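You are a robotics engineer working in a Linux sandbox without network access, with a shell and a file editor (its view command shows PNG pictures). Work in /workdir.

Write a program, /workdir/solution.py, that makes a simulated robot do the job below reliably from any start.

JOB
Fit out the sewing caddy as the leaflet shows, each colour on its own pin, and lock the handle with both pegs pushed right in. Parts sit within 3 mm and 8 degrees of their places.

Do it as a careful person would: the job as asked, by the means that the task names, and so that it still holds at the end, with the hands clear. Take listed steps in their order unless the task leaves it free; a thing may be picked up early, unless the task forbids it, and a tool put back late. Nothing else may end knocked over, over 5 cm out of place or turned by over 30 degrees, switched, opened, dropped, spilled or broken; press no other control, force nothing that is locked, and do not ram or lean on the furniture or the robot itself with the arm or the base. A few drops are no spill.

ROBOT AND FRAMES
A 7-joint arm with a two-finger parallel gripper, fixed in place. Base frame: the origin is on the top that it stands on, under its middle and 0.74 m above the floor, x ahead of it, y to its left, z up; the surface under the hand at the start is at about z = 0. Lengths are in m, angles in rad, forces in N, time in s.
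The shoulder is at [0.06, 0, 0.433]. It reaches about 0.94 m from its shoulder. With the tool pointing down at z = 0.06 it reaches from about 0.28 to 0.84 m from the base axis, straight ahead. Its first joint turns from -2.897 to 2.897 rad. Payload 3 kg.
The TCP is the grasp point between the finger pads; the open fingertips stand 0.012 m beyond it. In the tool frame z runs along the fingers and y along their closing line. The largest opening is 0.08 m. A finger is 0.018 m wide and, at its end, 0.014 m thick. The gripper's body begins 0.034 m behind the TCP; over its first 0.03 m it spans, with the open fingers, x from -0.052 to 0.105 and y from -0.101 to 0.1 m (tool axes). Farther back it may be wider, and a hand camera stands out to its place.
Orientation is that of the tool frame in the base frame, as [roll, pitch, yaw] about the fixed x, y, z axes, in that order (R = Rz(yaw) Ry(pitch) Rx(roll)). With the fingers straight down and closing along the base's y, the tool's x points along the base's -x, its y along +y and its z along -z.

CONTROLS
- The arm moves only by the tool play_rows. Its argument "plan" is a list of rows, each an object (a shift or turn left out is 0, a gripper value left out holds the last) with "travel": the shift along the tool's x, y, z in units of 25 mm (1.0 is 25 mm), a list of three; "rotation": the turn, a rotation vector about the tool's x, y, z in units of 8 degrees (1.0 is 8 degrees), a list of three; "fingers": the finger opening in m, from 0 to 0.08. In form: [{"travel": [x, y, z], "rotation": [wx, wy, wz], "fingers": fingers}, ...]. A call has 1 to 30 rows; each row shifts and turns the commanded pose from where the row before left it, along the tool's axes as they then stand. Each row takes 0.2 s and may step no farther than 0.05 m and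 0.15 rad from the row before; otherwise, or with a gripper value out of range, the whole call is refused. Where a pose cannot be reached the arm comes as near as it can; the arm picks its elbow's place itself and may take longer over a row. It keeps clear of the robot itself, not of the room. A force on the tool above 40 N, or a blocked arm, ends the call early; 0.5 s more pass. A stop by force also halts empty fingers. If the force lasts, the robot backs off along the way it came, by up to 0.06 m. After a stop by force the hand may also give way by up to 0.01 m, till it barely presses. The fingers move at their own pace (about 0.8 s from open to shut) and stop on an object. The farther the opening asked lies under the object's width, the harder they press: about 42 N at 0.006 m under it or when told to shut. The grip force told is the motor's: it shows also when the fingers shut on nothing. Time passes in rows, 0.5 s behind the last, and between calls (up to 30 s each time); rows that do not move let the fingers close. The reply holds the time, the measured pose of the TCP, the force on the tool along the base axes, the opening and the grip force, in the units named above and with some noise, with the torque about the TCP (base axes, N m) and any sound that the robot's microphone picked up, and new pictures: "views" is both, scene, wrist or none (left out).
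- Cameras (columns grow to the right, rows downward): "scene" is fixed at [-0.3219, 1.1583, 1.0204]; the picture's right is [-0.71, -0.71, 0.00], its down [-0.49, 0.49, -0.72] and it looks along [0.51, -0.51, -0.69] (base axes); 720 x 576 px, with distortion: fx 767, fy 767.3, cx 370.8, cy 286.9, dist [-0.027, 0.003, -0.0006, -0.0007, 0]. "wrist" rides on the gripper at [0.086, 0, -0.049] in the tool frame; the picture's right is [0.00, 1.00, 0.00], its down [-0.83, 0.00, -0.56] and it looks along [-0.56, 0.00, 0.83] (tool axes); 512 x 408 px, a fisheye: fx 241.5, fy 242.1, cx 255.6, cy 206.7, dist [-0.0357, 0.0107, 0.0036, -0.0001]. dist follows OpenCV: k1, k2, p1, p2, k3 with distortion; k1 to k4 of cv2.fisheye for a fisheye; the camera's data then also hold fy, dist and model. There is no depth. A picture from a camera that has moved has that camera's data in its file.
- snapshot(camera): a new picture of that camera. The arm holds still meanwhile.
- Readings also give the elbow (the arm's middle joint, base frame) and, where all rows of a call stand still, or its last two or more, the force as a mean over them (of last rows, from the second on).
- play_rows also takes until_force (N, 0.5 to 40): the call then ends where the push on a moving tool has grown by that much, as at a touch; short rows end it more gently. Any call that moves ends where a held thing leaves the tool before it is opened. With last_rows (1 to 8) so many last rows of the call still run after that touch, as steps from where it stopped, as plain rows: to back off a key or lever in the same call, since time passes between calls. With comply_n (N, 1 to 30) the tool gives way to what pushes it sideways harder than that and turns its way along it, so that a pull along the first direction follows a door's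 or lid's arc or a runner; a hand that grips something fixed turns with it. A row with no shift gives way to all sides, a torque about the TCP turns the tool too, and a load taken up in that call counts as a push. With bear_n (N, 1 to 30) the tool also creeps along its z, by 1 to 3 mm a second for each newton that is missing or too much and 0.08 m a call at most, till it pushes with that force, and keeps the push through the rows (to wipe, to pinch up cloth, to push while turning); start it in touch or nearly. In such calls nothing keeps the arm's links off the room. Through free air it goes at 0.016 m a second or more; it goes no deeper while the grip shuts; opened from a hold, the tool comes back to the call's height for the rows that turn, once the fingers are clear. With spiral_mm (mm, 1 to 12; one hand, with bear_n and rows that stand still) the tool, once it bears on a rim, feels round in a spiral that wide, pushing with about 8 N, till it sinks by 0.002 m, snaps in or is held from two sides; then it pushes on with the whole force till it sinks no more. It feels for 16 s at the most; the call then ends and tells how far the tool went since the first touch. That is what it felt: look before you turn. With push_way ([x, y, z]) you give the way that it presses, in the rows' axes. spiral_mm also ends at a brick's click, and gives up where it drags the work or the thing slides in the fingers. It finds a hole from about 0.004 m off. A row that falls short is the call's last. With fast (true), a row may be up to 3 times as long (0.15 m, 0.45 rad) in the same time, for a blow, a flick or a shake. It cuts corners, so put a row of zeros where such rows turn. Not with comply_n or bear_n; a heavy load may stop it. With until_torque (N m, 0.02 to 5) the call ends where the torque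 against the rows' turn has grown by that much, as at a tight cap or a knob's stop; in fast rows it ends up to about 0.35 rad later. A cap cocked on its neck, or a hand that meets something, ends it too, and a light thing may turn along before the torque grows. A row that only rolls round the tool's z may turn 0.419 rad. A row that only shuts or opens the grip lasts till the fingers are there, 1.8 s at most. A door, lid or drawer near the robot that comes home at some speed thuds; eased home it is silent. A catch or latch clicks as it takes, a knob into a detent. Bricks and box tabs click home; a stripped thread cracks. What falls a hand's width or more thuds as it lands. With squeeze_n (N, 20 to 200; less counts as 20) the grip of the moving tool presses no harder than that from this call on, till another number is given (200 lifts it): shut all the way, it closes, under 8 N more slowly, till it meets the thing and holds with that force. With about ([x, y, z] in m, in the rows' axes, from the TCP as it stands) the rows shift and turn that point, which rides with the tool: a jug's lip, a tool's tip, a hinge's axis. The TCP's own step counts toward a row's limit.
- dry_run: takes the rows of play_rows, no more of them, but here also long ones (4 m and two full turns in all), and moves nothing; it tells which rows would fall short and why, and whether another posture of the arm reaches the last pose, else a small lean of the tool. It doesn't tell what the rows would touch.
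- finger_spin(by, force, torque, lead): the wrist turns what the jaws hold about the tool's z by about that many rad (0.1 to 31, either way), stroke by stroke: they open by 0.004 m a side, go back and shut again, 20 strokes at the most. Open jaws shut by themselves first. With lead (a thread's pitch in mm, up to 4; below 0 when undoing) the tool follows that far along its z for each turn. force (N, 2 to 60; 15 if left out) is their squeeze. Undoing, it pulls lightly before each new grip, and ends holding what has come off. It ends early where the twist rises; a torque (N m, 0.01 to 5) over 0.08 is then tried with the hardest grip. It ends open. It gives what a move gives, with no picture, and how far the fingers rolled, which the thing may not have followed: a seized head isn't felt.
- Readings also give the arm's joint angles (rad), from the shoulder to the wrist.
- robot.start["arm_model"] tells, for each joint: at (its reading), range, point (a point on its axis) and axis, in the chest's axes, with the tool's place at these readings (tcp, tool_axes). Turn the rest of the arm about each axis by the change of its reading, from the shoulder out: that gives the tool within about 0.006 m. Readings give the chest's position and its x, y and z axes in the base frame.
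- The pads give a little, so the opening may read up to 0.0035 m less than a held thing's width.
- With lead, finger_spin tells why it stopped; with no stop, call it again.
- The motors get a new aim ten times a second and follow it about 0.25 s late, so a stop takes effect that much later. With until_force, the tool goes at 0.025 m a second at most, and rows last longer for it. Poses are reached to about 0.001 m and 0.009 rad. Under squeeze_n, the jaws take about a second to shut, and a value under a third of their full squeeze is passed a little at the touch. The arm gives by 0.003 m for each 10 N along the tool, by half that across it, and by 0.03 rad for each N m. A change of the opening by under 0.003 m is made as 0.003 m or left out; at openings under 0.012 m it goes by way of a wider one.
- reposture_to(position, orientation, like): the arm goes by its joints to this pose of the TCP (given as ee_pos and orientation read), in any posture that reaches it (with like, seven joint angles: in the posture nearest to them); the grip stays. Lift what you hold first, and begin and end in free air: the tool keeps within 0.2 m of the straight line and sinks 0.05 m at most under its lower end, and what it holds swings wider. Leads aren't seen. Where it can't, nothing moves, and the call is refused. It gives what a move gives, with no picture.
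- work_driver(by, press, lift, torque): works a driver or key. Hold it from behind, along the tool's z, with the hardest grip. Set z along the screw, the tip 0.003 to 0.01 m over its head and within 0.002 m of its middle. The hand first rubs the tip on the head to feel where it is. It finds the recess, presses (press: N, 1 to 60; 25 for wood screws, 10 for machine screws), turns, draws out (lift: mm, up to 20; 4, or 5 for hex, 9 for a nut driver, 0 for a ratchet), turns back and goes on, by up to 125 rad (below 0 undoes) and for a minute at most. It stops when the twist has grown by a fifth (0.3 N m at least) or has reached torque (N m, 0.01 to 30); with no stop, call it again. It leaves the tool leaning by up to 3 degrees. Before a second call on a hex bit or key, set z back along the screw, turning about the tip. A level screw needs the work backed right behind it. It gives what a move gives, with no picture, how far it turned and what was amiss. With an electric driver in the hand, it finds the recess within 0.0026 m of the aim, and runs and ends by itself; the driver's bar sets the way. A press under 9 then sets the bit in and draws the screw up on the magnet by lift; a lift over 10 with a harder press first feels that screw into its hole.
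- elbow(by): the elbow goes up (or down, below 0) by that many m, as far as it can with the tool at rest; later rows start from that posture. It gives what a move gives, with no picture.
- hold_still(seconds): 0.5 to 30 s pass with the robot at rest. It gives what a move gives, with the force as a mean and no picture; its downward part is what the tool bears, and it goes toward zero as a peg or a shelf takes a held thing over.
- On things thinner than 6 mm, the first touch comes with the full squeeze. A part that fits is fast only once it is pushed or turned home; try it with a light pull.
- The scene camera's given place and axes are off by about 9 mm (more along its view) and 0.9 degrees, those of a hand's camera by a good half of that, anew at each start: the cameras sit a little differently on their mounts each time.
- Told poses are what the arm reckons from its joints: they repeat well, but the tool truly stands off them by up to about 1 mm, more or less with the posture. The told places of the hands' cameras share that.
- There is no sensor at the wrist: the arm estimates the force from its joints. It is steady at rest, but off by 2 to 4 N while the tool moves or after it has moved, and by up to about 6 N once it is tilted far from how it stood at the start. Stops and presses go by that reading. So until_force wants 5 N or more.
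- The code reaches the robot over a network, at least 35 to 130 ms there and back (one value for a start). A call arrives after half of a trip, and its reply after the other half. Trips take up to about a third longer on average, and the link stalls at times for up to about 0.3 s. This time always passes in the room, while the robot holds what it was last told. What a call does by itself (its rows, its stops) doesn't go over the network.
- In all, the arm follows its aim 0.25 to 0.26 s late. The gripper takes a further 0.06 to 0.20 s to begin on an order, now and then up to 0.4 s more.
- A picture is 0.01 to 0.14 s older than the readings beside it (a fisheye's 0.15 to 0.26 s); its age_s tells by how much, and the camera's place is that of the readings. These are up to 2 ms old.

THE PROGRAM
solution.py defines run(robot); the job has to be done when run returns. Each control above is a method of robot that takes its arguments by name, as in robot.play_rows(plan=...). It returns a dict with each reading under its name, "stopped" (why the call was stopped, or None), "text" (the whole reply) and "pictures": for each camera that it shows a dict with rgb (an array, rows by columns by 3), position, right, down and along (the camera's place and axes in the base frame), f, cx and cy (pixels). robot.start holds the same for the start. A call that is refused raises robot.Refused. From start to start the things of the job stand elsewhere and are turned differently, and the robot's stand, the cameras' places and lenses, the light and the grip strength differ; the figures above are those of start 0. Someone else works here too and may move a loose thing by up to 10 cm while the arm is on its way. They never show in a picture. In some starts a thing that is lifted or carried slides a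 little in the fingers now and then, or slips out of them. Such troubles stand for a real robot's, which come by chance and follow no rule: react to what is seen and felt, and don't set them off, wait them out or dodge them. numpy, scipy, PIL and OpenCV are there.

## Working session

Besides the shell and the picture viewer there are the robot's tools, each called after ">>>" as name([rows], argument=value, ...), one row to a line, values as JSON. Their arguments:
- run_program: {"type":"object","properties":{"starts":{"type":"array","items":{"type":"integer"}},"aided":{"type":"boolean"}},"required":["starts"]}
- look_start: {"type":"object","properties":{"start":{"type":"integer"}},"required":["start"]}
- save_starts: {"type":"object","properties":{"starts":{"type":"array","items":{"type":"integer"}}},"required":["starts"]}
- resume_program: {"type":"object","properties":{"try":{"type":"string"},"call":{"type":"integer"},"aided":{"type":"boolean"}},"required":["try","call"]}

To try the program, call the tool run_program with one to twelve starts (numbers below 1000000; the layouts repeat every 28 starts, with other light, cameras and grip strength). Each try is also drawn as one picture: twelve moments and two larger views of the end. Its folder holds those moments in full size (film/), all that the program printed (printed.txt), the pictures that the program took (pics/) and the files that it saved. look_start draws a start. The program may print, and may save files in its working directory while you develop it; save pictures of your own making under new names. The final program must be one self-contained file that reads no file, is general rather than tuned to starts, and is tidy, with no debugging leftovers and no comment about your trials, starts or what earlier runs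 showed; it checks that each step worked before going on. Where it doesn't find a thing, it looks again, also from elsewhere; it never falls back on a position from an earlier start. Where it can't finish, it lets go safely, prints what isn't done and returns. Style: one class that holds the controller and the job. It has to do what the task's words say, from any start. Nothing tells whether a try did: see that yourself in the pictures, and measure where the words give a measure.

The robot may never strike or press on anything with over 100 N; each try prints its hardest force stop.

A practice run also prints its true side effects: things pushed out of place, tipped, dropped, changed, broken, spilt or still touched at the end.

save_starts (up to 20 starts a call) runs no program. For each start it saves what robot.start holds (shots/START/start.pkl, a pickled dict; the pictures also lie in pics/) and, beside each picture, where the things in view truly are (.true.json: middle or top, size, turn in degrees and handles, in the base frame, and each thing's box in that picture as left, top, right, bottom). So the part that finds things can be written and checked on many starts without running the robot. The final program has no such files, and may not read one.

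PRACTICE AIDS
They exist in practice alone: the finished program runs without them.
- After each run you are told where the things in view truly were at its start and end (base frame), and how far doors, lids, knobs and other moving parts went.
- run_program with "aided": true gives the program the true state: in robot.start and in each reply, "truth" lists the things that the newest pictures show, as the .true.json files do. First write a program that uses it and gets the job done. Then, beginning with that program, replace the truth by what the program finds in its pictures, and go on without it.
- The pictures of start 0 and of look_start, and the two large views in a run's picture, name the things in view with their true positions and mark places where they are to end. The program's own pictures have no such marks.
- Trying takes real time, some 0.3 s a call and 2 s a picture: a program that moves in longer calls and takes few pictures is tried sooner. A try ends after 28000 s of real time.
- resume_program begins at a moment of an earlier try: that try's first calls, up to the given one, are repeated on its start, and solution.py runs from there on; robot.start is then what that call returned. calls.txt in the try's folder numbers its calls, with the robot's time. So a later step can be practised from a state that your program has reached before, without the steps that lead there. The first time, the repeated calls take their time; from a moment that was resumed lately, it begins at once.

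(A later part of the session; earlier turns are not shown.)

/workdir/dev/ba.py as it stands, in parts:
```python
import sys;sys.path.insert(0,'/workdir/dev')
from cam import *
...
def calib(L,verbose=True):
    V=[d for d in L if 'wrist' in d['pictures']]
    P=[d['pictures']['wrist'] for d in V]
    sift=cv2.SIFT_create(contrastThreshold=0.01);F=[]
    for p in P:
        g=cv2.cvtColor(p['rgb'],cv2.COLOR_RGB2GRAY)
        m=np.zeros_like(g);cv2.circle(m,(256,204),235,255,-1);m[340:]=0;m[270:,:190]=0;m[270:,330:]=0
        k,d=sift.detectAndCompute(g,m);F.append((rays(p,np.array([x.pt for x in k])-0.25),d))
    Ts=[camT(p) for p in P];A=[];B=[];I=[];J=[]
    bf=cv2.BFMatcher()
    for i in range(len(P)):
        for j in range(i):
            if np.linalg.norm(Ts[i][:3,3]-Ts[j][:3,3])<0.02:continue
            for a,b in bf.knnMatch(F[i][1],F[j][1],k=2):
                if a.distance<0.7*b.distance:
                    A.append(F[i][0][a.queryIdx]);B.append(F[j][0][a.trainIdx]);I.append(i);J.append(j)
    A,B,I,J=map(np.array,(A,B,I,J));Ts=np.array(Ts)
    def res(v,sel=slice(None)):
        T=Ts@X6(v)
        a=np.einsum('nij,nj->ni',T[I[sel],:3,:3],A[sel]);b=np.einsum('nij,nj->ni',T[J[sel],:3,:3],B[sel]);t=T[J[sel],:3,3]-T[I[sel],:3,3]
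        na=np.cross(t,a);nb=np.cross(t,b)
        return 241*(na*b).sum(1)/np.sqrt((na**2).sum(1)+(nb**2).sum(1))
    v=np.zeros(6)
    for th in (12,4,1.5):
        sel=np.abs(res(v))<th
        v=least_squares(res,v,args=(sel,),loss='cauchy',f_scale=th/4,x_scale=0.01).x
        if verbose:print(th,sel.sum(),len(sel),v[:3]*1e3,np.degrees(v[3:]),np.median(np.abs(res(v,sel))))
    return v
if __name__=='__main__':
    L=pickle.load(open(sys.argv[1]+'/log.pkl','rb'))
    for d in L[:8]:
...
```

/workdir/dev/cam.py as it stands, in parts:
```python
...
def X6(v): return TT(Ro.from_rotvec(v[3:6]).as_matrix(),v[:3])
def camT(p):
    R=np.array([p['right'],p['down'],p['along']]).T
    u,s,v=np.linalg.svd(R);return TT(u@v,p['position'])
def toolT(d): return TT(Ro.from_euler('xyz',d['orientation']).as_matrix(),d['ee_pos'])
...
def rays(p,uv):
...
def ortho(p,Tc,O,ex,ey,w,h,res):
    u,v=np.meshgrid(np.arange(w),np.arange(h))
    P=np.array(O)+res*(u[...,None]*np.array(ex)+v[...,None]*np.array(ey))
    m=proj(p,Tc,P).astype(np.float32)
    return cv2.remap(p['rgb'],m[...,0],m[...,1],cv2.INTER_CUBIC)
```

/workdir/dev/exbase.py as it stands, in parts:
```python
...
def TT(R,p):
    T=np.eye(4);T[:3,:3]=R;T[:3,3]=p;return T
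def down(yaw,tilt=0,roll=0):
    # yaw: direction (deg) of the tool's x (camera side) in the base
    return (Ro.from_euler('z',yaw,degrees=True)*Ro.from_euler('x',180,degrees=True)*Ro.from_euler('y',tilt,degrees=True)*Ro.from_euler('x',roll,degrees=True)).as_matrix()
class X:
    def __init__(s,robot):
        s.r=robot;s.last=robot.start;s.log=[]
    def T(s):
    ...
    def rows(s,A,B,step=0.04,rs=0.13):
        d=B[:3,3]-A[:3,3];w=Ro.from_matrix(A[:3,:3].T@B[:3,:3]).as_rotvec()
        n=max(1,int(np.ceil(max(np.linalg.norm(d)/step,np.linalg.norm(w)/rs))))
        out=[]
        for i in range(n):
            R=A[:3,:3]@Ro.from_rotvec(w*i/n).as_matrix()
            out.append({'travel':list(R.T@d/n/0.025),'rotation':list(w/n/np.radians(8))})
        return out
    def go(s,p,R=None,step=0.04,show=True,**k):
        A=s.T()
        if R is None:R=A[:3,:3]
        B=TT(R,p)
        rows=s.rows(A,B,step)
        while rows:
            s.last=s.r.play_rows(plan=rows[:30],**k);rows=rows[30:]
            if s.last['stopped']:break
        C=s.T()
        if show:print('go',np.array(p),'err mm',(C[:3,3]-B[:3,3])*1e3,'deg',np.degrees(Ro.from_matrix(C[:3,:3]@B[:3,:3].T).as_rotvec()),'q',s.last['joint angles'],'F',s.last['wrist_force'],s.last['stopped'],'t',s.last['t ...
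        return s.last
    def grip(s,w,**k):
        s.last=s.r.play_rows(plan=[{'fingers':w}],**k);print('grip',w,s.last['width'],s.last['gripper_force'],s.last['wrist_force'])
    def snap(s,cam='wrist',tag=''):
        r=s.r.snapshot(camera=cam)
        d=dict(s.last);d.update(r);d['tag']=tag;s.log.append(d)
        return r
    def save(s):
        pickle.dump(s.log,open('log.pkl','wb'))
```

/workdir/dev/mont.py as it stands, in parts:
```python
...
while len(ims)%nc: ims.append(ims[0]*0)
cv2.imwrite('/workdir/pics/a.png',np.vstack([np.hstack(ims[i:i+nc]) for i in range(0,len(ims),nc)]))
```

```bash
cd /workdir; cat > dev/orth.py <<'E'
import sys;sys.path.insert(0,'/workdir/dev')
from cam import *
def load(run):
    L=pickle.load(open(run+'/log.pkl','rb'));he=X6(np.load(run+'/he.npy'))
    return [(list(d['pictures'].values())[0],camT(list(d['pictures'].values())[0])@(he if 'wrist' in d['pictures'] else np.eye(4))) for d in L]
def grid(V,i,O,ex,ey,u0,u1,v0,v1,res=0.25,step=10):
    # u,v in mm in the plane through O; v is drawn upward
    p,T=V[i];ex=np.array(ex,float);ey=np.array(ey,float)
    im=ortho(p,T,np.array(O)+(u0*ex+v1*ey)/1e3,ex,-ey,int((u1-u0)/res),int((v1-v0)/res),res/1e3)[:,:,::-1].copy()
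    im=(255*(im/255.)**0.7).astype(np.uint8)
    ov=im.copy()
    for u in range(int(np.ceil(u0/step))*step,int(u1),step):
        cv2.line(ov,(int((u-u0)/res),0),(int((u-u0)/res),im.shape[0]),(255,255,0),1)
    for v in range(int(np.ceil(v0/step))*step,int(v1),step):
        cv2.line(ov,(0,int((v1-v)/res)),(im.shape[1],int((v1-v)/res)),(255,255,0),1)
    im=cv2.addWeighted(im,0.7,ov,0.3,0)
    for u in range(int(np.ceil(u0/step))*step,int(u1),step):cv2.putText(im,str(u),(int((u-u0)/res)-10,10),0,0.35,(0,0,255),1)
    for v in range(int(np.ceil(v0/step))*step,int(v1),step):cv2.putText(im,str(v),(0,int((v1-v)/res)+4),0,0.35,(0,0,255),1)
    return im
def show(ims,nc=1):
    h=max(i.shape[0] for i in ims);w=max(i.shape[1] for i in ims)
    ims=[cv2.copyMakeBorder(i,0,h-i.shape[0],0,w-i.shape[1],0) for i in ims]
    while len(ims)%nc: ims.append(ims[0]*0)
    cv2.imwrite('/workdir/pics/a.png',np.vstack([np.hstack(ims[i:i+nc]) for i in range(0,len(ims),nc)]))
def tri(V,obs):
    A=np.zeros((3,3));b=np.zeros(3)
    for i,u,v in obs:
        p,T=V[i];d=T[:3,:3]@rays(p,[u,v]);M=np.eye(3)-np.outer(d,d);A+=M;b+=M@T[:3,3]
    return np.linalg.solve(A,b)
E
python3 - <<'E'
import sys;sys.path.insert(0,'/workdir/dev')
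from orth import *
V=load('/workdir/runs/004_start0')
show([grid(V,i,[0.278,0.5,z],[0,-1,0],[1,0,0],-160,160,-100,100,0.33) for z in (0.062,0.02) for i in (2,4)],2)
E
```

```text
(no output)
```

View /workdir/pics/a.png

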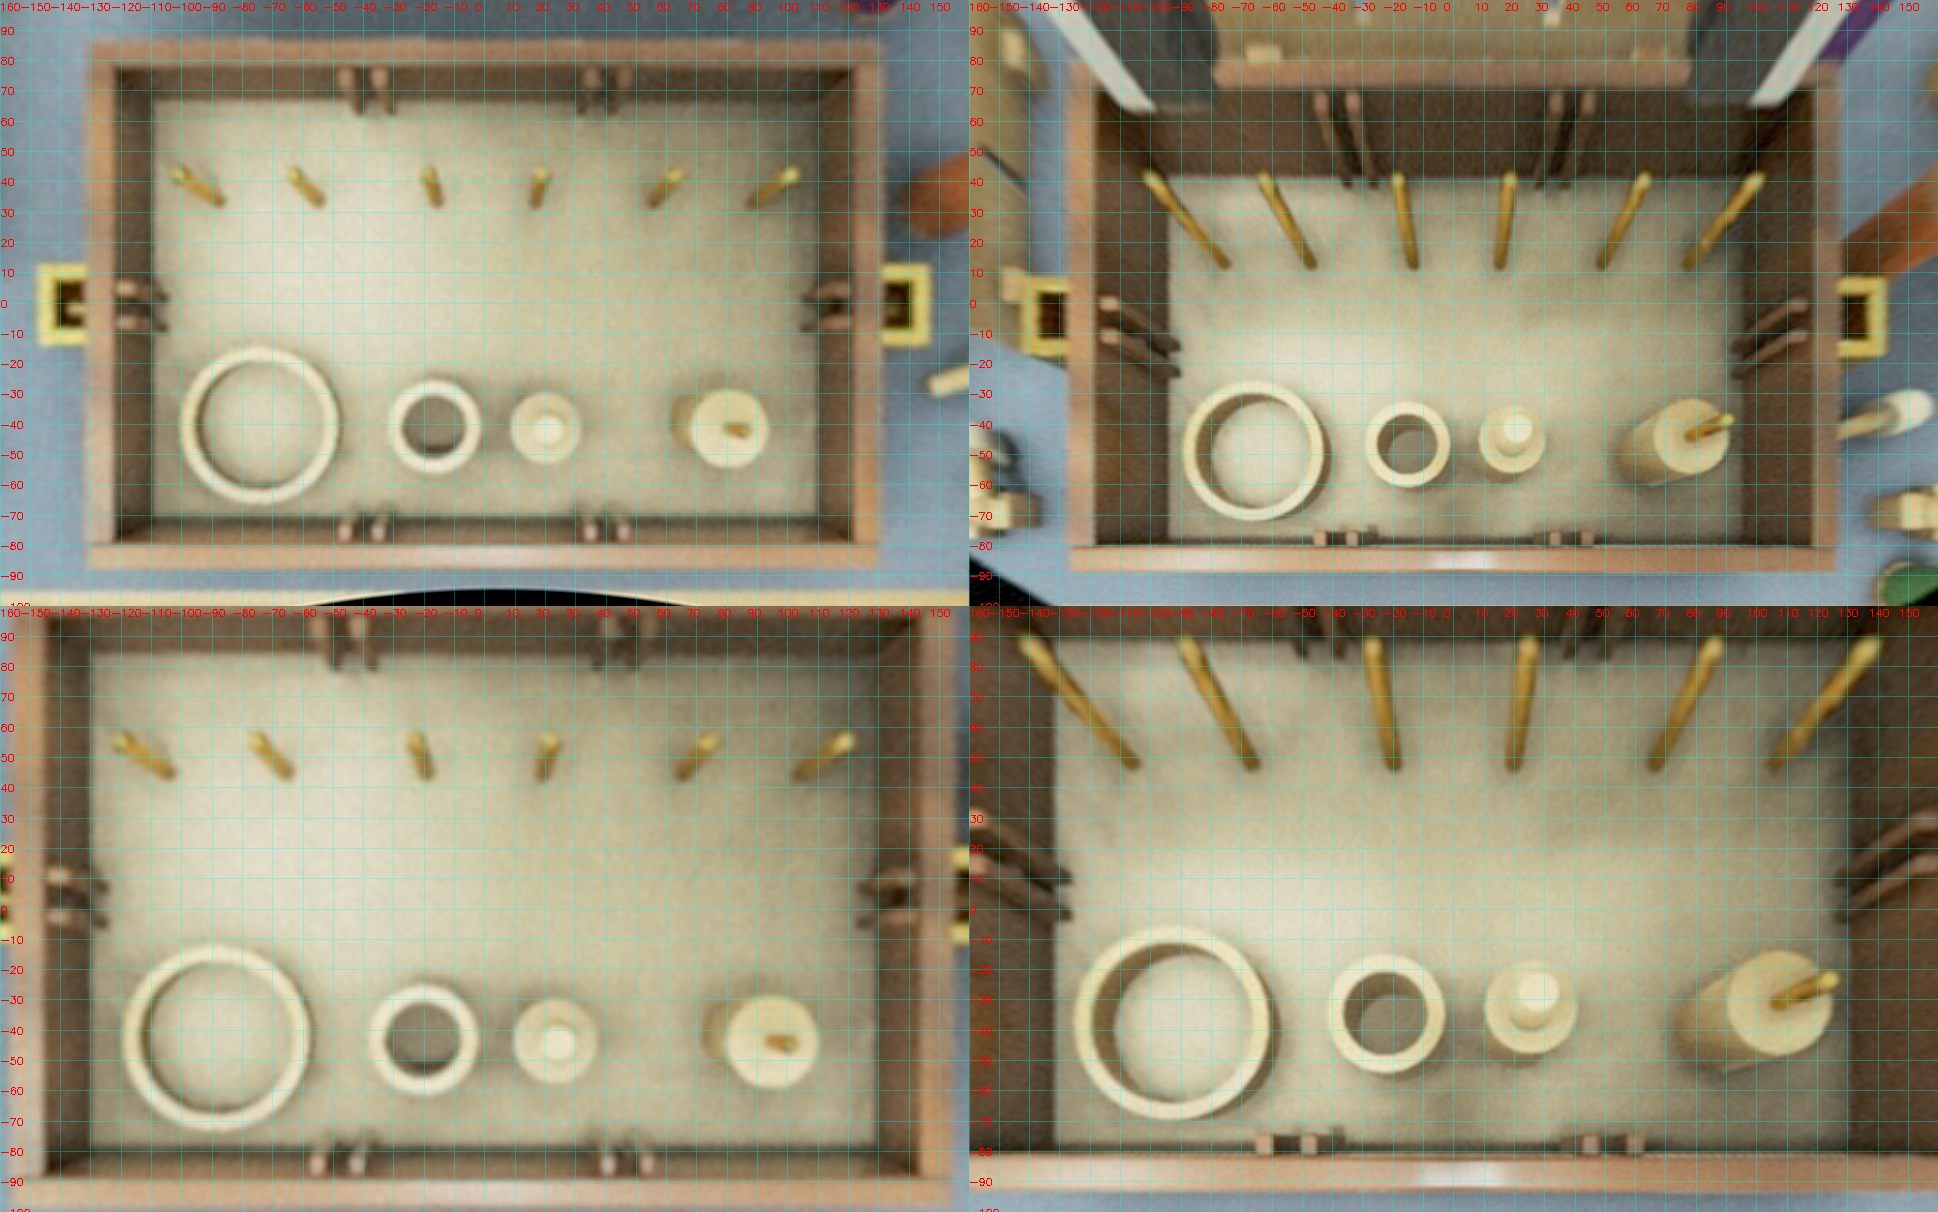

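```bash
cd /workdir; python3 - <<'E'
import sys;sys.path.insert(0,'/workdir/dev')
from orth import *
V=load('/workdir/runs/004_start0')
def sc(s):
    p=pickle.load(open(f'/workdir/shots/{s}/start.pkl','rb'))['pictures']['scene'];return (p,camT(p))
print(tri(V,[(2,133,228),(3,129,152)]),tri(V,[(2,388,228),(3,386,153)]))
W=[V[3],sc(0)]
print(tri(W,[(0,141,328),(1,324,107)]),tri(W,[(0,378,328),(1,135,203)]))
ims=[]
for s in (28,7,20,26,11,23):
    ims.append(sc(s)[0]['rgb'][:,:,::-1])
show(ims,3)
E
```

```text
[0.4854 0.2867 0.0082] [0.4673 0.7031 0.0272]
[0.6268 0.3104 0.2762] [0.6326 0.7322 0.2805]
```

View /workdir/pics/a.png

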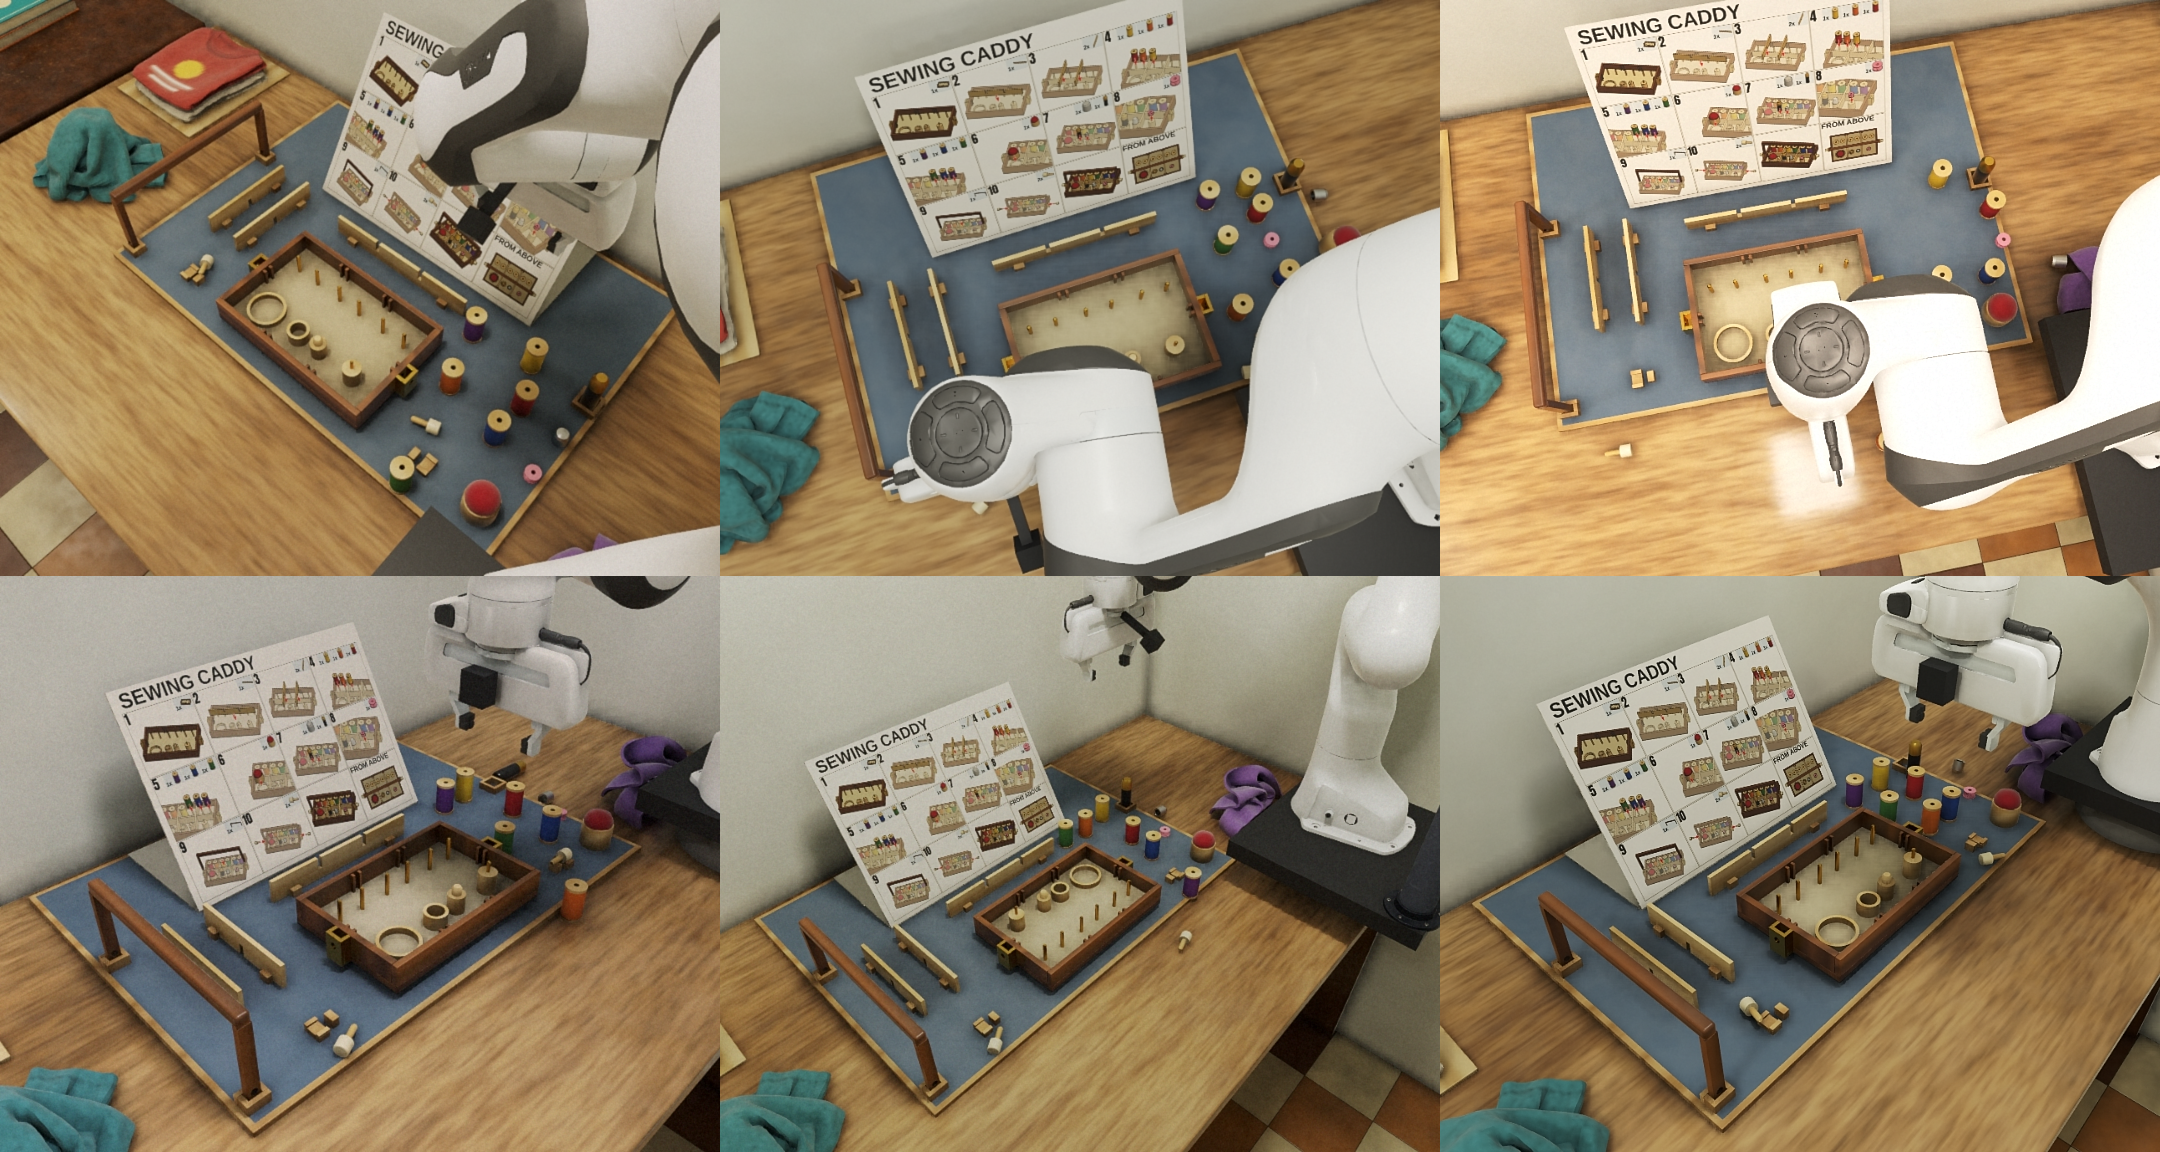

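```bash
cd /workdir; python3 - <<'E'
s=open('dev/exbase.py').read()
s=s.replace("rows=s.rows(A,B,step)\n","rows=s.rows(A,B,step)+[{}]*settle\n").replace("show=True,**k","show=True,settle=4,**k")
s=s.replace("A=s.T()\n","A=s.cmd\n").replace("s.log=[]","s.log=[];s.cmd=s.T()").replace("        C=s.T()\n","        C=s.T();s.cmd=C if s.last['stopped'] else B\n")
open('dev/exbase.py','w').write(s)
E
cat dev/exbase.py > solution.py; cat >> solution.py <<'E'
def run(robot):
    x=X(robot)
    try:
        c=robot.start['pictures']['scene'];a=np.array(c['along']);r=np.array(c['right']);d=np.array(c['down'])
        p=np.array(c['position'])+0.6*a+0.05*d
        x.go([0.12,0.55,0.32],down(180))
        for R in (np.array([np.cross(a,d),a,d]).T, np.array([-a,np.cross(d,-a),d]).T):
            u,s,v=np.linalg.svd(R);x.go(p,u@v);x.snap('scene')
        x.grip(0.03);x.snap('scene');x.grip(0.08)
        x.go([0.25,0.55,0.25],down(180))
        for p,yaw,tilt in [((0.36,0.5,0.2),180,20),((0.34,0.44,0.13),180,10),((0.34,0.56,0.13),180,10),((0.27,0.5,0.11),180,0),((0.22,0.5,0.11),180,0),((0.2,0.5,0.11),180,-20),((0.36,0.5,0.12),180,-10),
             ((0.28,0.62,0.11),225,0),((0.28,0.62,0.11),270,0),((0.24,0.53,0.11),270,0),((0.32,0.48,0.11),270,0),((0.28,0.42,0.11),270,0),((0.28,0.37,0.11),270,0),((0.28,0.33,0.11),270,-20),
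             ((0.22,0.33,0.10),270,0),((0.36,0.66,0.12),270,-15),((0.36,0.74,0.12),270,0),((0.21,0.74,0.09),270,0),((0.2,0.74,0.09),225,0),((0.24,0.72,0.09),180,0),((0.19,0.72,0.09),180,-10),((0.2,0.72,0.17),180,0),((0.22,0.78,0.2),180,0),
             ((0.26,0.6,0.17),135,0),((0.28,0.6,0.12),100,0),((0.28,0.5,0.12),100,0),((0.28,0.42,0.12),100,0),((0.3,0.3,0.14),135,0),
             ((0.35,0.22,0.12),180,0),((0.39,0.17,0.12),180,0),((0.33,0.17,0.11),180,0),((0.34,0.17,0.12),135,0),((0.36,0.15,0.12),100,0),((0.40,0.17,0.14),100,0),((0.36,0.17,0.14),180,0),((0.36,0.15,0.11),225,0),((0.35,0.15,0.11),270,0),((0.35,0.11,0.08),270,0),((0.35,0.2,0.13),270,0),((0.33,0.3,0.3),270,0),((0.33,0.3,0.3),180,0),((0.33,0.2,0.3),120,0)]:
            x.go(p,down(yaw,tilt));x.snap()
    finally:
        x.save()
E
```

```text
(no output)
```

>>> run_program(starts=[13])

```text
start 13: the program ran to its end; ended at 113 s after 93 calls; force stops 1, the hardest at 40 N; side effects: none; picture: runs/006_start13/film.png
truly, at the start (base frame, m): sewing caddy middle [0.278, 0.498, 0.042], turned -89.0 degrees; long divider middle [0.433, 0.5, 0.027], turned -89.0 degrees; cross divider middle [0.37, 0.774, 0.027], turned 1.0 degrees; cross divider middle [0.371, 0.714, 0.027], turned 1.0 degrees; red cotton reel middle [0.345, 0.226, 0.035], turned 39.0 degrees; orange cotton reel middle [0.385, 0.312, 0.035], turned -129.0 degrees; yellow cotton reel middle [0.41, 0.223, 0.035], turned 172.0 degrees; green cotton reel middle [0.045, 0.409, 0.026], turned 180.0 degrees; blue cotton reel middle [0.291, 0.223, 0.035], turned -89.0 degrees; purple cotton reel middle [0.44, 0.29, 0.035], turned -89.0 degrees; wound bobbin middle [0.297, 0.159, 0.015], turned -89.0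 degrees; pincushion middle [0.217, 0.183, 0.038], turned -89.0 degrees; needle case middle [0.403, 0.172, 0.046], turned -29.0 degrees; steel thimble middle [0.339, 0.173, 0.021], turned -92.0 degrees; carrying handle middle [0.324, 0.837, 0.072], turned 1.0 degrees; locking peg middle [0.211, 0.719, 0.026], turned 91.0 degrees
truly, at the end (base frame, m): sewing caddy middle [0.278, 0.498, 0.042], turned -89.0 degrees; long divider middle [0.433, 0.5, 0.027], turned -89.0 degrees; cross divider middle [0.37, 0.774, 0.027], turned 1.0 degrees; cross divider middle [0.371, 0.714, 0.027], turned 1.0 degrees; red cotton reel middle [0.345, 0.226, 0.035], turned 39.0 degrees; orange cotton reel middle [0.385, 0.312, 0.035], turned -129.0 degrees; yellow cotton reel middle [0.41, 0.223, 0.035], turned 172.0 degrees; green cotton reel middle [0.045, 0.409, 0.026], turned 180.0 degrees; blue cotton reel middle [0.291, 0.223, 0.035], turned -89.0 degrees; purple cotton reel middle [0.44, 0.29, 0.035], turned -89.0 degrees; wound bobbin middle [0.297, 0.159, 0.015], turned -89.0 degrees; pincushion middle [0.217, 0.183, 0.038], turned -89.0 degrees; needle case middle [0.403, 0.172, 0.046], turned -29.0 degrees; steel thimble middle [0.339, 0.173, 0.021], turned -92.0 degrees; carrying handle middle [0.324, 0.837, 0.072], turned 1.0 degrees; locking peg middle [0.211, 0.719, 0.026], turned 91.0 degrees
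14] err mm [269.9 276.   12.6] deg [ 19.6499 -10.508   35.4318] q [1.454, 1.229, -0.909, 1.37, 1.459, 0.894, 0.265] F [-0.4, -0.1, 0.3] stopped in row 4: the force on the tool passed its limit at 40 N (the readings are from after the stop); the commanded pose is now the measured one t 75.4
go [0.35 0.22 0.12] err mm [-0.3  1.  -3.3] deg [ 0.4921 -0.1155 -0.2054] q [2.011, 0.791, -1.035, 2.627, 1.536, 0.66, -0.374] F [1.1, 1.1, 0.2] None t 79.0
go [0.39 0.17 0.12] err mm [-0.4  1.2 -3.7] deg [ 0.4921 -0.1155 -0.2054] q [1.857, 0.843, -1.059, 2.608, 1.546, 0.712, -0.539] F [1.3, 0.6, 0.1] None t 80.7
go [0.33 0.17 0.11] err mm [ 0.3  0.9 -3.9] deg [ 0.4921 -0.1157 -0.2626] q [1.983, 0.78, -1.004, 2.721, 1.677, 0.641, -0.55] F [1.3, 0.9, -0.4] None t 82.5
go [0.34 0.17 0.12] err mm [-0.5  0.7 -3.5] deg [ 0.4291 -0.0247 -0.1838] q [1.965, 0.738, -1.031, 2.721, 1.606, 0.618, 0.257] F [1.1, 1.7, -0.4] None t 85.3
go [0.36 0.15 0.12] err mm [-0.5  0.7 -4.2] deg [ 0.2414 -0.0507 -0.3055] q [1.885, 0.77, -1.04, 2.7, 1.597, 0.644, 0.801] F [-1.2, 1.1, 2.6] None t 87.7
go [0.4  0.17 0.14] err mm [-0.3  1.  -3.3] deg [ 0.2414 -0.0507 -0.3055] q [1.864, 0.78, -1.114, 2.613, 1.436, 0.691, 0.908] F [-0.9, 2.0, -0.2] None t 89.5
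go [0.36 0.17 0.14] err mm [ 0.   0.9 -3.6] deg [ 0.6065 -0.1166 -0.3771] q [1.923, 0.649, -1.08, 2.71, 1.454, 0.571, -0.475] F [1.8, 1.0, -0.1] None t 93.1
go [0.36 0.15 0.11] err mm [-0.3  1.  -4.2] deg [ 0.5101 -0.0575 -0.1023] q [1.78, 0.721, -0.946, 2.681, 1.609, 0.569, -1.419] F [1.4, 1.5, 1.1] None t 95.9
go [0.35 0.15 0.11] err mm [-0.1  0.8 -4.1] deg [ 0.4007 -0.2065 -0.1843] q [1.82, 0.723, -0.953, 2.702, 1.634, 0.572, -2.203] F [2.2, 0.7, 0.2] None t 98.7
go [0.35 0.11 0.08] err mm [-0.1  0.9 -4.6] deg [ 0.4007 -0.2065 -0.1843] q [1.684, 0.831, -0.869, 2.684, 1.81, 0.621, -2.41] F [0.3, 0.2, -0.8] None t 100.5
go [0.35 0.2  0.13] err mm [-0.1  0.6 -3.6] deg [ 0.4009 -0.0919 -0.1839] q [1.927, 0.653, -1.002, 2.676, 1.461, 0.543, -1.97] F [2.9, -0.3, 0.6] None t 102.5
go [0.33 0.3  0.3 ] err mm [-0.1 -0.4 -3.3] deg [ 0.4007 -0.2065 -0.1843] q [1.531, -0.269, -0.73, 2.691, -0.29, 0.667, -0.52] F [0.7, 0.7, 0.9] None t 106.2
go [0.33 0.3  0.3 ] err mm [ 0.2 -0.1 -3.4] deg [ 0.2057 -0.1721 -0.0909] q [1.251, -0.223, -0.433, 2.693, -0.155, 0.653, 0.953] F [0.7, -0.4, 1.6] None t 110.2
go [0.33 0.2  0.3 ] err mm [-0.2  0.1 -3.2] deg [ 0.5075 -0.0773 -0.0811] q [0.951, -0.447, -0.367, 2.896, -0.239, 0.674, 1.854] F [1.1, 1.8, 0.2] None t 113.4
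```

```bash
cd /workdir/runs/006_start13; cut -c1-200 printed.txt | sed 's/  */ /g' | sed -n '1,4p;20,34p'; python3 - <<'E'
import sys;sys.path.insert(0,'/workdir/dev')
from orth import *
L=pickle.load(open('log.pkl','rb'))
ims=[]
for i in range(3):
    p=L[i]['pictures']['scene'];T=toolT(L[i]);V=[(p,camT(p))]
    ex=T[:3,0] if i==0 else T[:3,1]
    ims.append(grid(V,0,T[:3,3],ex,-T[:3,2],-130,130,-20,230,0.3))
show(ims[:2],2)
E
```

```text
go [0.12 0.55 0.32] err mm [0.5 0. 0.2] deg [-0.0233 -0. 0.0913] q [0.86, 0.188, 0.613, 2.175, -0.15, 0.817, 1.564] F [2.0, -0.7, 1.6] None t 2.4
go [0.1151 0.7089 0.2667] err mm [ 0.385 -62.115 22.31 ] deg [ 7.034 -17.2875 51.3716] q [2.351, 0.958, -1.26, 1.782, 1.403, 1.436, 2.072] F [0.6, 0.6, 1.8] None t 5.4
go [0.1151 0.7089 0.2667] err mm [ 1.985 -63.115 21.71 ] deg [ 7.0214 -17.4159 51.2335] q [2.325, 0.894, -1.199, 1.789, 1.346, 1.375, 0.511] F [1.5, 0.2, 3.1] None t 9.4
grip 0.03 0.0296 0.0 [1.4, 0.1, 2.9]
go [0.28 0.33 0.11] err mm [255.9 237.4 88.8] deg [ 7.6088 -18.9953 51.245 ] q [1.429, 0.984, -0.787, 1.543, 1.384, 0.918, -2.498] F [0.7, 1.7, 0.4] None t 44.6
go [0.22 0.33 0.1 ] err mm [282.9 195.3 68.4] deg [ 8.0017 -19.0853 51.3184] q [1.698, 1.019, -0.885, 1.787, 1.349, 0.597, -2.403] F [0.8, -0.1, -0.1] None t 46.6
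go [0.36 0.66 0.12] err mm [-38.2 169.7 108.3] deg [ 7.9178 -18.8856 51.0919] q [1.569, 1.363, -0.838, 0.724, 1.108, 0.93, -1.6] F [0.1, 1.4, 1.0] None t 49.8
go [0.36 0.74 0.12] err mm [-53.8 100.7 107.4] deg [ 18.4273 -13.9271 53.1003] q [1.489, 1.475, -0.876, 0.452, 1.009, 1.004, -1.414] F [1.7, 0.9, -1.1] None t 51.1
go [0.21 0.74 0.09] err mm [11.6 -0.1 58.9] deg [ 18.3735 -13.8219 53.1165] q [1.965, 1.122, -0.742, 1.487, 1.218, 0.571, -1.829] F [1.9, 0.5, -2.3] None t 53.7
go [0.2 0.74 0.09] err mm [15.7 -7.3 55.5] deg [ 18.524 -13.9504 53.1799] q [2.016, 1.138, -0.785, 1.518, 1.295, 0.583, -1.08] F [1.1, 1.7, -1.1] None t 56.5
go [0.24 0.72 0.09] err mm [15. 31.4 65.2] deg [ 18.2567 -13.8986 53.2907] q [1.957, 1.22, -0.866, 1.389, 1.314, 0.689, -0.281] F [1.5, 1.2, -0.9] None t 59.2
go [0.19 0.72 0.09] err mm [36.1 -5.6 48.8] deg [ 18.6808 -14.1402 53.0672] q [2.059, 1.138, -0.756, 1.604, 1.58, 0.361, -0.545] F [2.4, 2.3, 0.1] None t 61.0
go [0.2 0.72 0.17] err mm [ 27.1 -28.7 45.5] deg [ 18.4054 -14.0392 53.0873] q [2.145, 0.963, -0.918, 1.745, 1.293, 0.634, -0.368] F [2.6, 0.1, -2.7] None t 63.0
go [0.22 0.78 0.2 ] err mm [-32.1 -51. 60.6] deg [ 18.4054 -14.0392 53.0873] q [2.204, 0.976, -0.988, 1.646, 1.185, 0.717, -0.19] F [1.4, 1.6, -3.2] None t 64.8
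go [0.26 0.6 0.17] err mm [99.3 69.4 46.3] deg [ 18.5636 -13.8958 52.9799] q [1.923, 1.037, -0.962, 1.641, 1.368, 0.766, 0.229] F [1.8, 0.3, -0.7] None t 67.6
go [0.28 0.6 0.12] err mm [ 94.2 102.9 56.4] deg [ 18.2752 -13.9404 53.2995] q [1.822, 1.19, -0.927, 1.433, 1.393, 0.784, 0.895] F [0.9, 2.8, -1.4] None t 70.0
go [0.28 0.5 0.12] err mm [175.6 147.2 40. ] deg [ 18.2752 -13.9404 53.2995] q [1.696, 1.196, -0.923, 1.463, 1.463, 0.815, 0.71] F [-0.2, 1.4, -2.0] None t 72.0
go [0.28 0.42 0.12] err mm [240. 182.1 26.6] deg [ 18.6777 -13.9279 53.0901] q [1.569, 1.222, -0.916, 1.438, 1.503, 0.853, 0.588] F [-0.5, 1.1, -0.7] None t 74.0
go [0.3 0.3 0.14] err mm [269.9 276. 12.6] deg [ 19.6499 -10.508 35.4318] q [1.454, 1.229, -0.909, 1.37, 1.459, 0.894, 0.265] F [-0.4, -0.1, 0.3] stopped in row 4: the force on the tool passed i
```

View /workdir/pics/a.png

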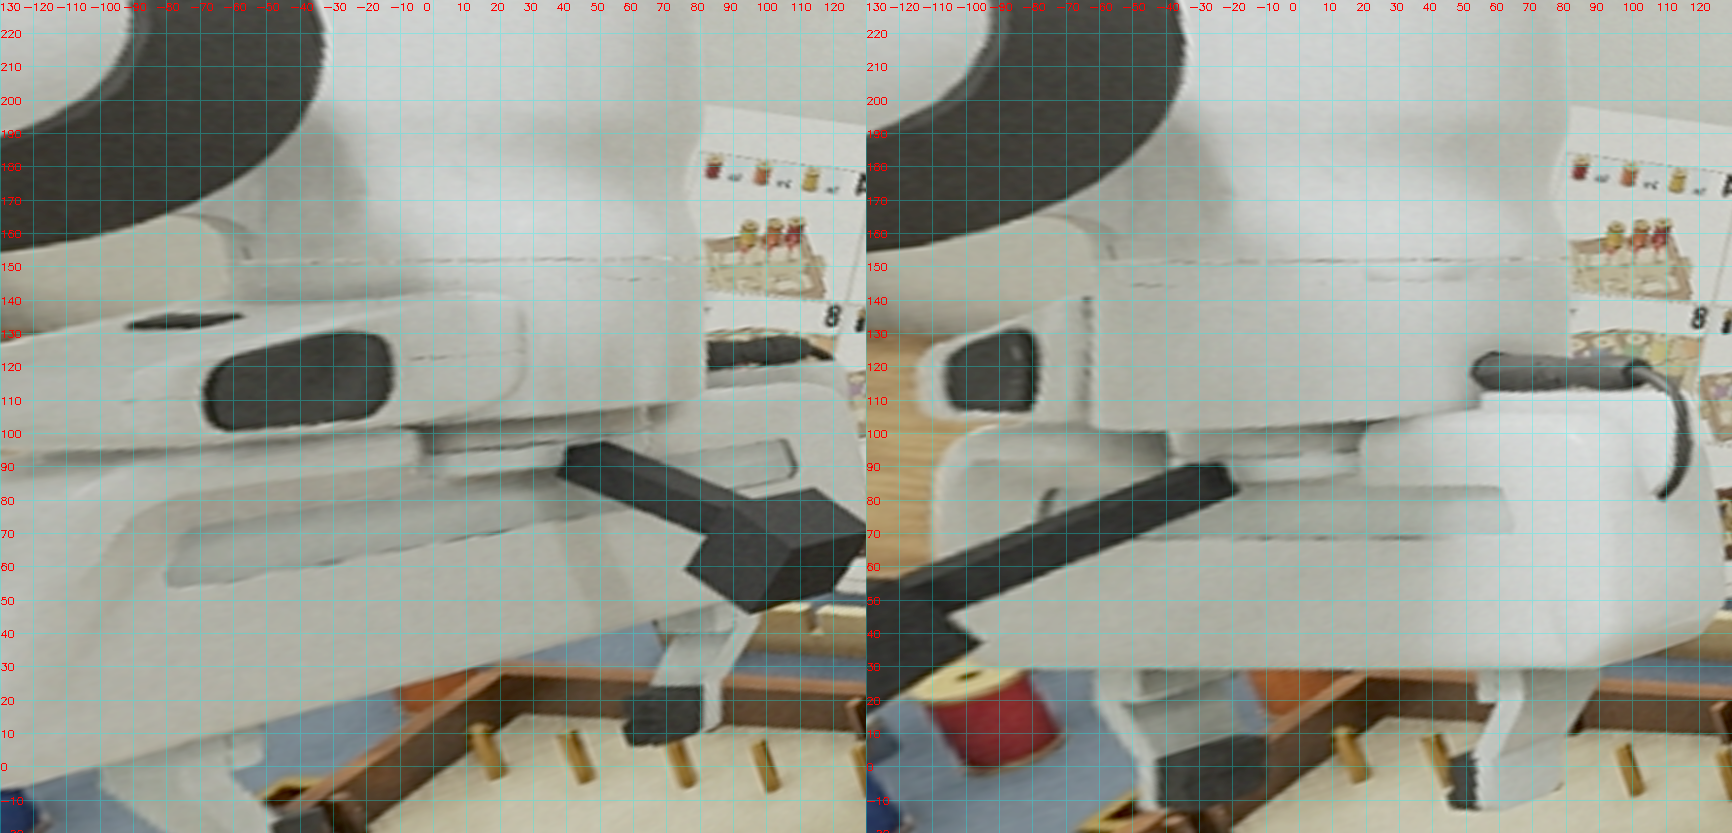

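```bash
cd /workdir; cat > dev/kin.py <<'E'
class Kin:
    def __init__(s,start):
        m=start['arm_model'];s.at=np.array(m['at']);s.lim=np.array(m['range'])
        s.pt=np.array(m['point'])+start['chest position'];s.ax=np.array(m['axis']);s.ax/=np.linalg.norm(s.ax,axis=1)[:,None]
        s.T0=TT(Ro.from_matrix(np.array(m['tool_axes']).T).as_matrix(),np.array(m['tcp'])+start['chest position'])
    def fk(s,q):
        q=np.atleast_2d(q);T=np.tile(np.eye(4),(len(q),1,1));P=[];A=[]
        for j in range(7):
            P.append(T[:,:3,:3]@s.pt[j]+T[:,:3,3]);A.append(T[:,:3,:3]@s.ax[j])
            E=np.tile(np.eye(4),(len(q),1,1));E[:,:3,:3]=Ro.from_rotvec(np.outer(q[:,j]-s.at[j],s.ax[j])).as_matrix();E[:,:3,3]=s.pt[j]-E[:,:3,:3]@s.pt[j]
            T=T@E
        return T@s.T0,np.stack(P,1),np.stack(A,1)
    def ik(s,T,q=None,it=60):
        T=np.array(T).reshape(-1,4,4)
        if q is None:
            az=np.arctan2(T[:,1,3],T[:,0,3]-s.pt[0,0]);q=np.tile([0,0.4,0,2.1,0,0.65,0.],(len(T),1));q[:,0]=az
            q[:,6]=(az+np.pi/2-np.arctan2(T[:,1,1],T[:,0,1])+3.927)%(2*np.pi)-3.927
        q=np.array(q,float).reshape(-1,7).copy()
        for i in range(it):
            F,P,A=s.fk(q)
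            e=np.hstack([T[:,:3,3]-F[:,:3,3],0.3*Ro.from_matrix(T[:,:3,:3]@F[:,:3,:3].transpose(0,2,1)).as_rotvec()])
            J=np.concatenate([np.cross(A,F[:,None,:3,3]-P),0.3*A],2).transpose(0,2,1)
            Ji=J.transpose(0,2,1)@np.linalg.inv(J@J.transpose(0,2,1)+1e-4*np.eye(6))
            g=np.maximum(s.lim[:,0]+0.3-q,0)-np.maximum(q-s.lim[:,1]+0.3,0);g[:,2]-=0.2*q[:,2]
            if i>it-8:g*=0
            d=(Ji@e[...,None])[...,0]+g-(Ji@J@g[...,None])[...,0]
            q=np.clip(q+d/np.maximum(1,np.abs(d).max(1,keepdims=True)/0.3),s.lim[:,0]+0.02,s.lim[:,1]-0.02)
        return q,np.linalg.norm(e,axis=1)
E
cat dev/exbase.py dev/kin.py > dev/ex2.py; cat >> dev/ex2.py <<'E'
def rp(x,K,p,R,show=True):
    T=TT(R,p);q,e=K.ik(T)
    try:
        x.last=x.r.reposture_to(position=list(map(float,p)),orientation=list(Ro.from_matrix(R).as_euler('xyz')),like=list(q[0]))
    except x.r.Refused as ex:
        print('REFUSED',p,q,e,ex);return False
    C=x.T();x.cmd=T
    if show:print('rp',np.array(p),'err',(C[:3,3]-T[:3,3])*1e3,np.degrees(Ro.from_matrix(C[:3,:3]@R.T).magnitude()).round(2),'q',q[0].round(2),e.round(4),'dq',(x.last['joint angles']-q[0]).round(2),x.last['stopped'],x.last['time'])
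    x.last=x.r.play_rows(plan=[{}]*2)
    return True
E
cat dev/ex2.py > solution.py; cat >> solution.py <<'E'
def run(robot):
    x=X(robot);K=Kin(robot.start)
    try:
        print(K.fk(robot.start['joint angles'])[0],x.T())
        c=robot.start['pictures']['scene'];a=np.array(c['along']);r=np.array(c['right']);d=np.array(c['down'])
        p=np.array(c['position'])+0.65*a+0.03*d
        for R in (np.array([-np.cross(a,d),-a,d]).T, np.array([a,np.cross(d,a),d]).T):
            u,s,v=np.linalg.svd(R);rp(x,K,p,u@v);x.snap('scene')
        print(x.last['text'])
        x.grip(0.03);x.snap('scene');x.grip(0.08)
        rp(x,K,[0.25,0.55,0.25],down(180))
        r=robot.play_rows(plan=[{'rotation':[0,0,2]}]*20);print(r['text'],r.keys())
        r=robot.play_rows(plan=[{'rotation':[0,0,-1]}]*2);print(r['text'])
        rp(x,K,[0.25,0.55,0.25],down(180))
        for p,yaw,tilt in [((0.36,0.5,0.2),180,20),((0.34,0.44,0.13),180,10),((0.34,0.56,0.13),180,10),((0.27,0.5,0.11),180,0),((0.22,0.5,0.11),180,0),((0.2,0.5,0.11),180,-20),((0.36,0.5,0.12),180,-10),
             ((0.28,0.62,0.11),225,0),((0.28,0.62,0.11),270,0),((0.24,0.53,0.11),270,0),((0.32,0.48,0.11),270,0),((0.28,0.42,0.11),270,0),((0.28,0.37,0.11),270,0),((0.28,0.33,0.12),270,-20),
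             ((0.22,0.33,0.12),270,0),((0.36,0.66,0.12),270,-15),((0.36,0.74,0.12),270,0),((0.21,0.74,0.09),270,0),((0.2,0.72,0.09),250,0),((0.2,0.66,0.12),180,0),((0.2,0.72,0.17),180,0),((0.22,0.78,0.2),180,0),
             ((0.26,0.6,0.17),135,0),((0.28,0.6,0.12),130,0),((0.28,0.5,0.12),130,0),((0.28,0.42,0.12),125,0),((0.3,0.3,0.14),135,0),
             ((0.35,0.22,0.12),180,0),((0.39,0.17,0.12),180,0),((0.33,0.17,0.11),180,0),((0.34,0.17,0.12),135,0),((0.36,0.15,0.12),100,0),((0.40,0.17,0.14),100,0),((0.36,0.17,0.14),180,0),((0.36,0.15,0.11),225,0),((0.35,0.15,0.11),270,0),((0.35,0.11,0.08),270,0),((0.35,0.2,0.13),270,0),((0.33,0.3,0.3),270,0),((0.33,0.3,0.3),180,0),((0.33,0.2,0.3),120,0)]:
            x.go(p,down(yaw,tilt));x.snap()
            if np.linalg.norm(x.T()[:3,3]-p)>0.004 or Ro.from_matrix(x.T()[:3,:3].T@down(yaw,tilt)).magnitude()>0.03:
                print(x.last['text']);x.cmd=x.T()
    finally:
        x.save()
E
```

```text
(no output)
```

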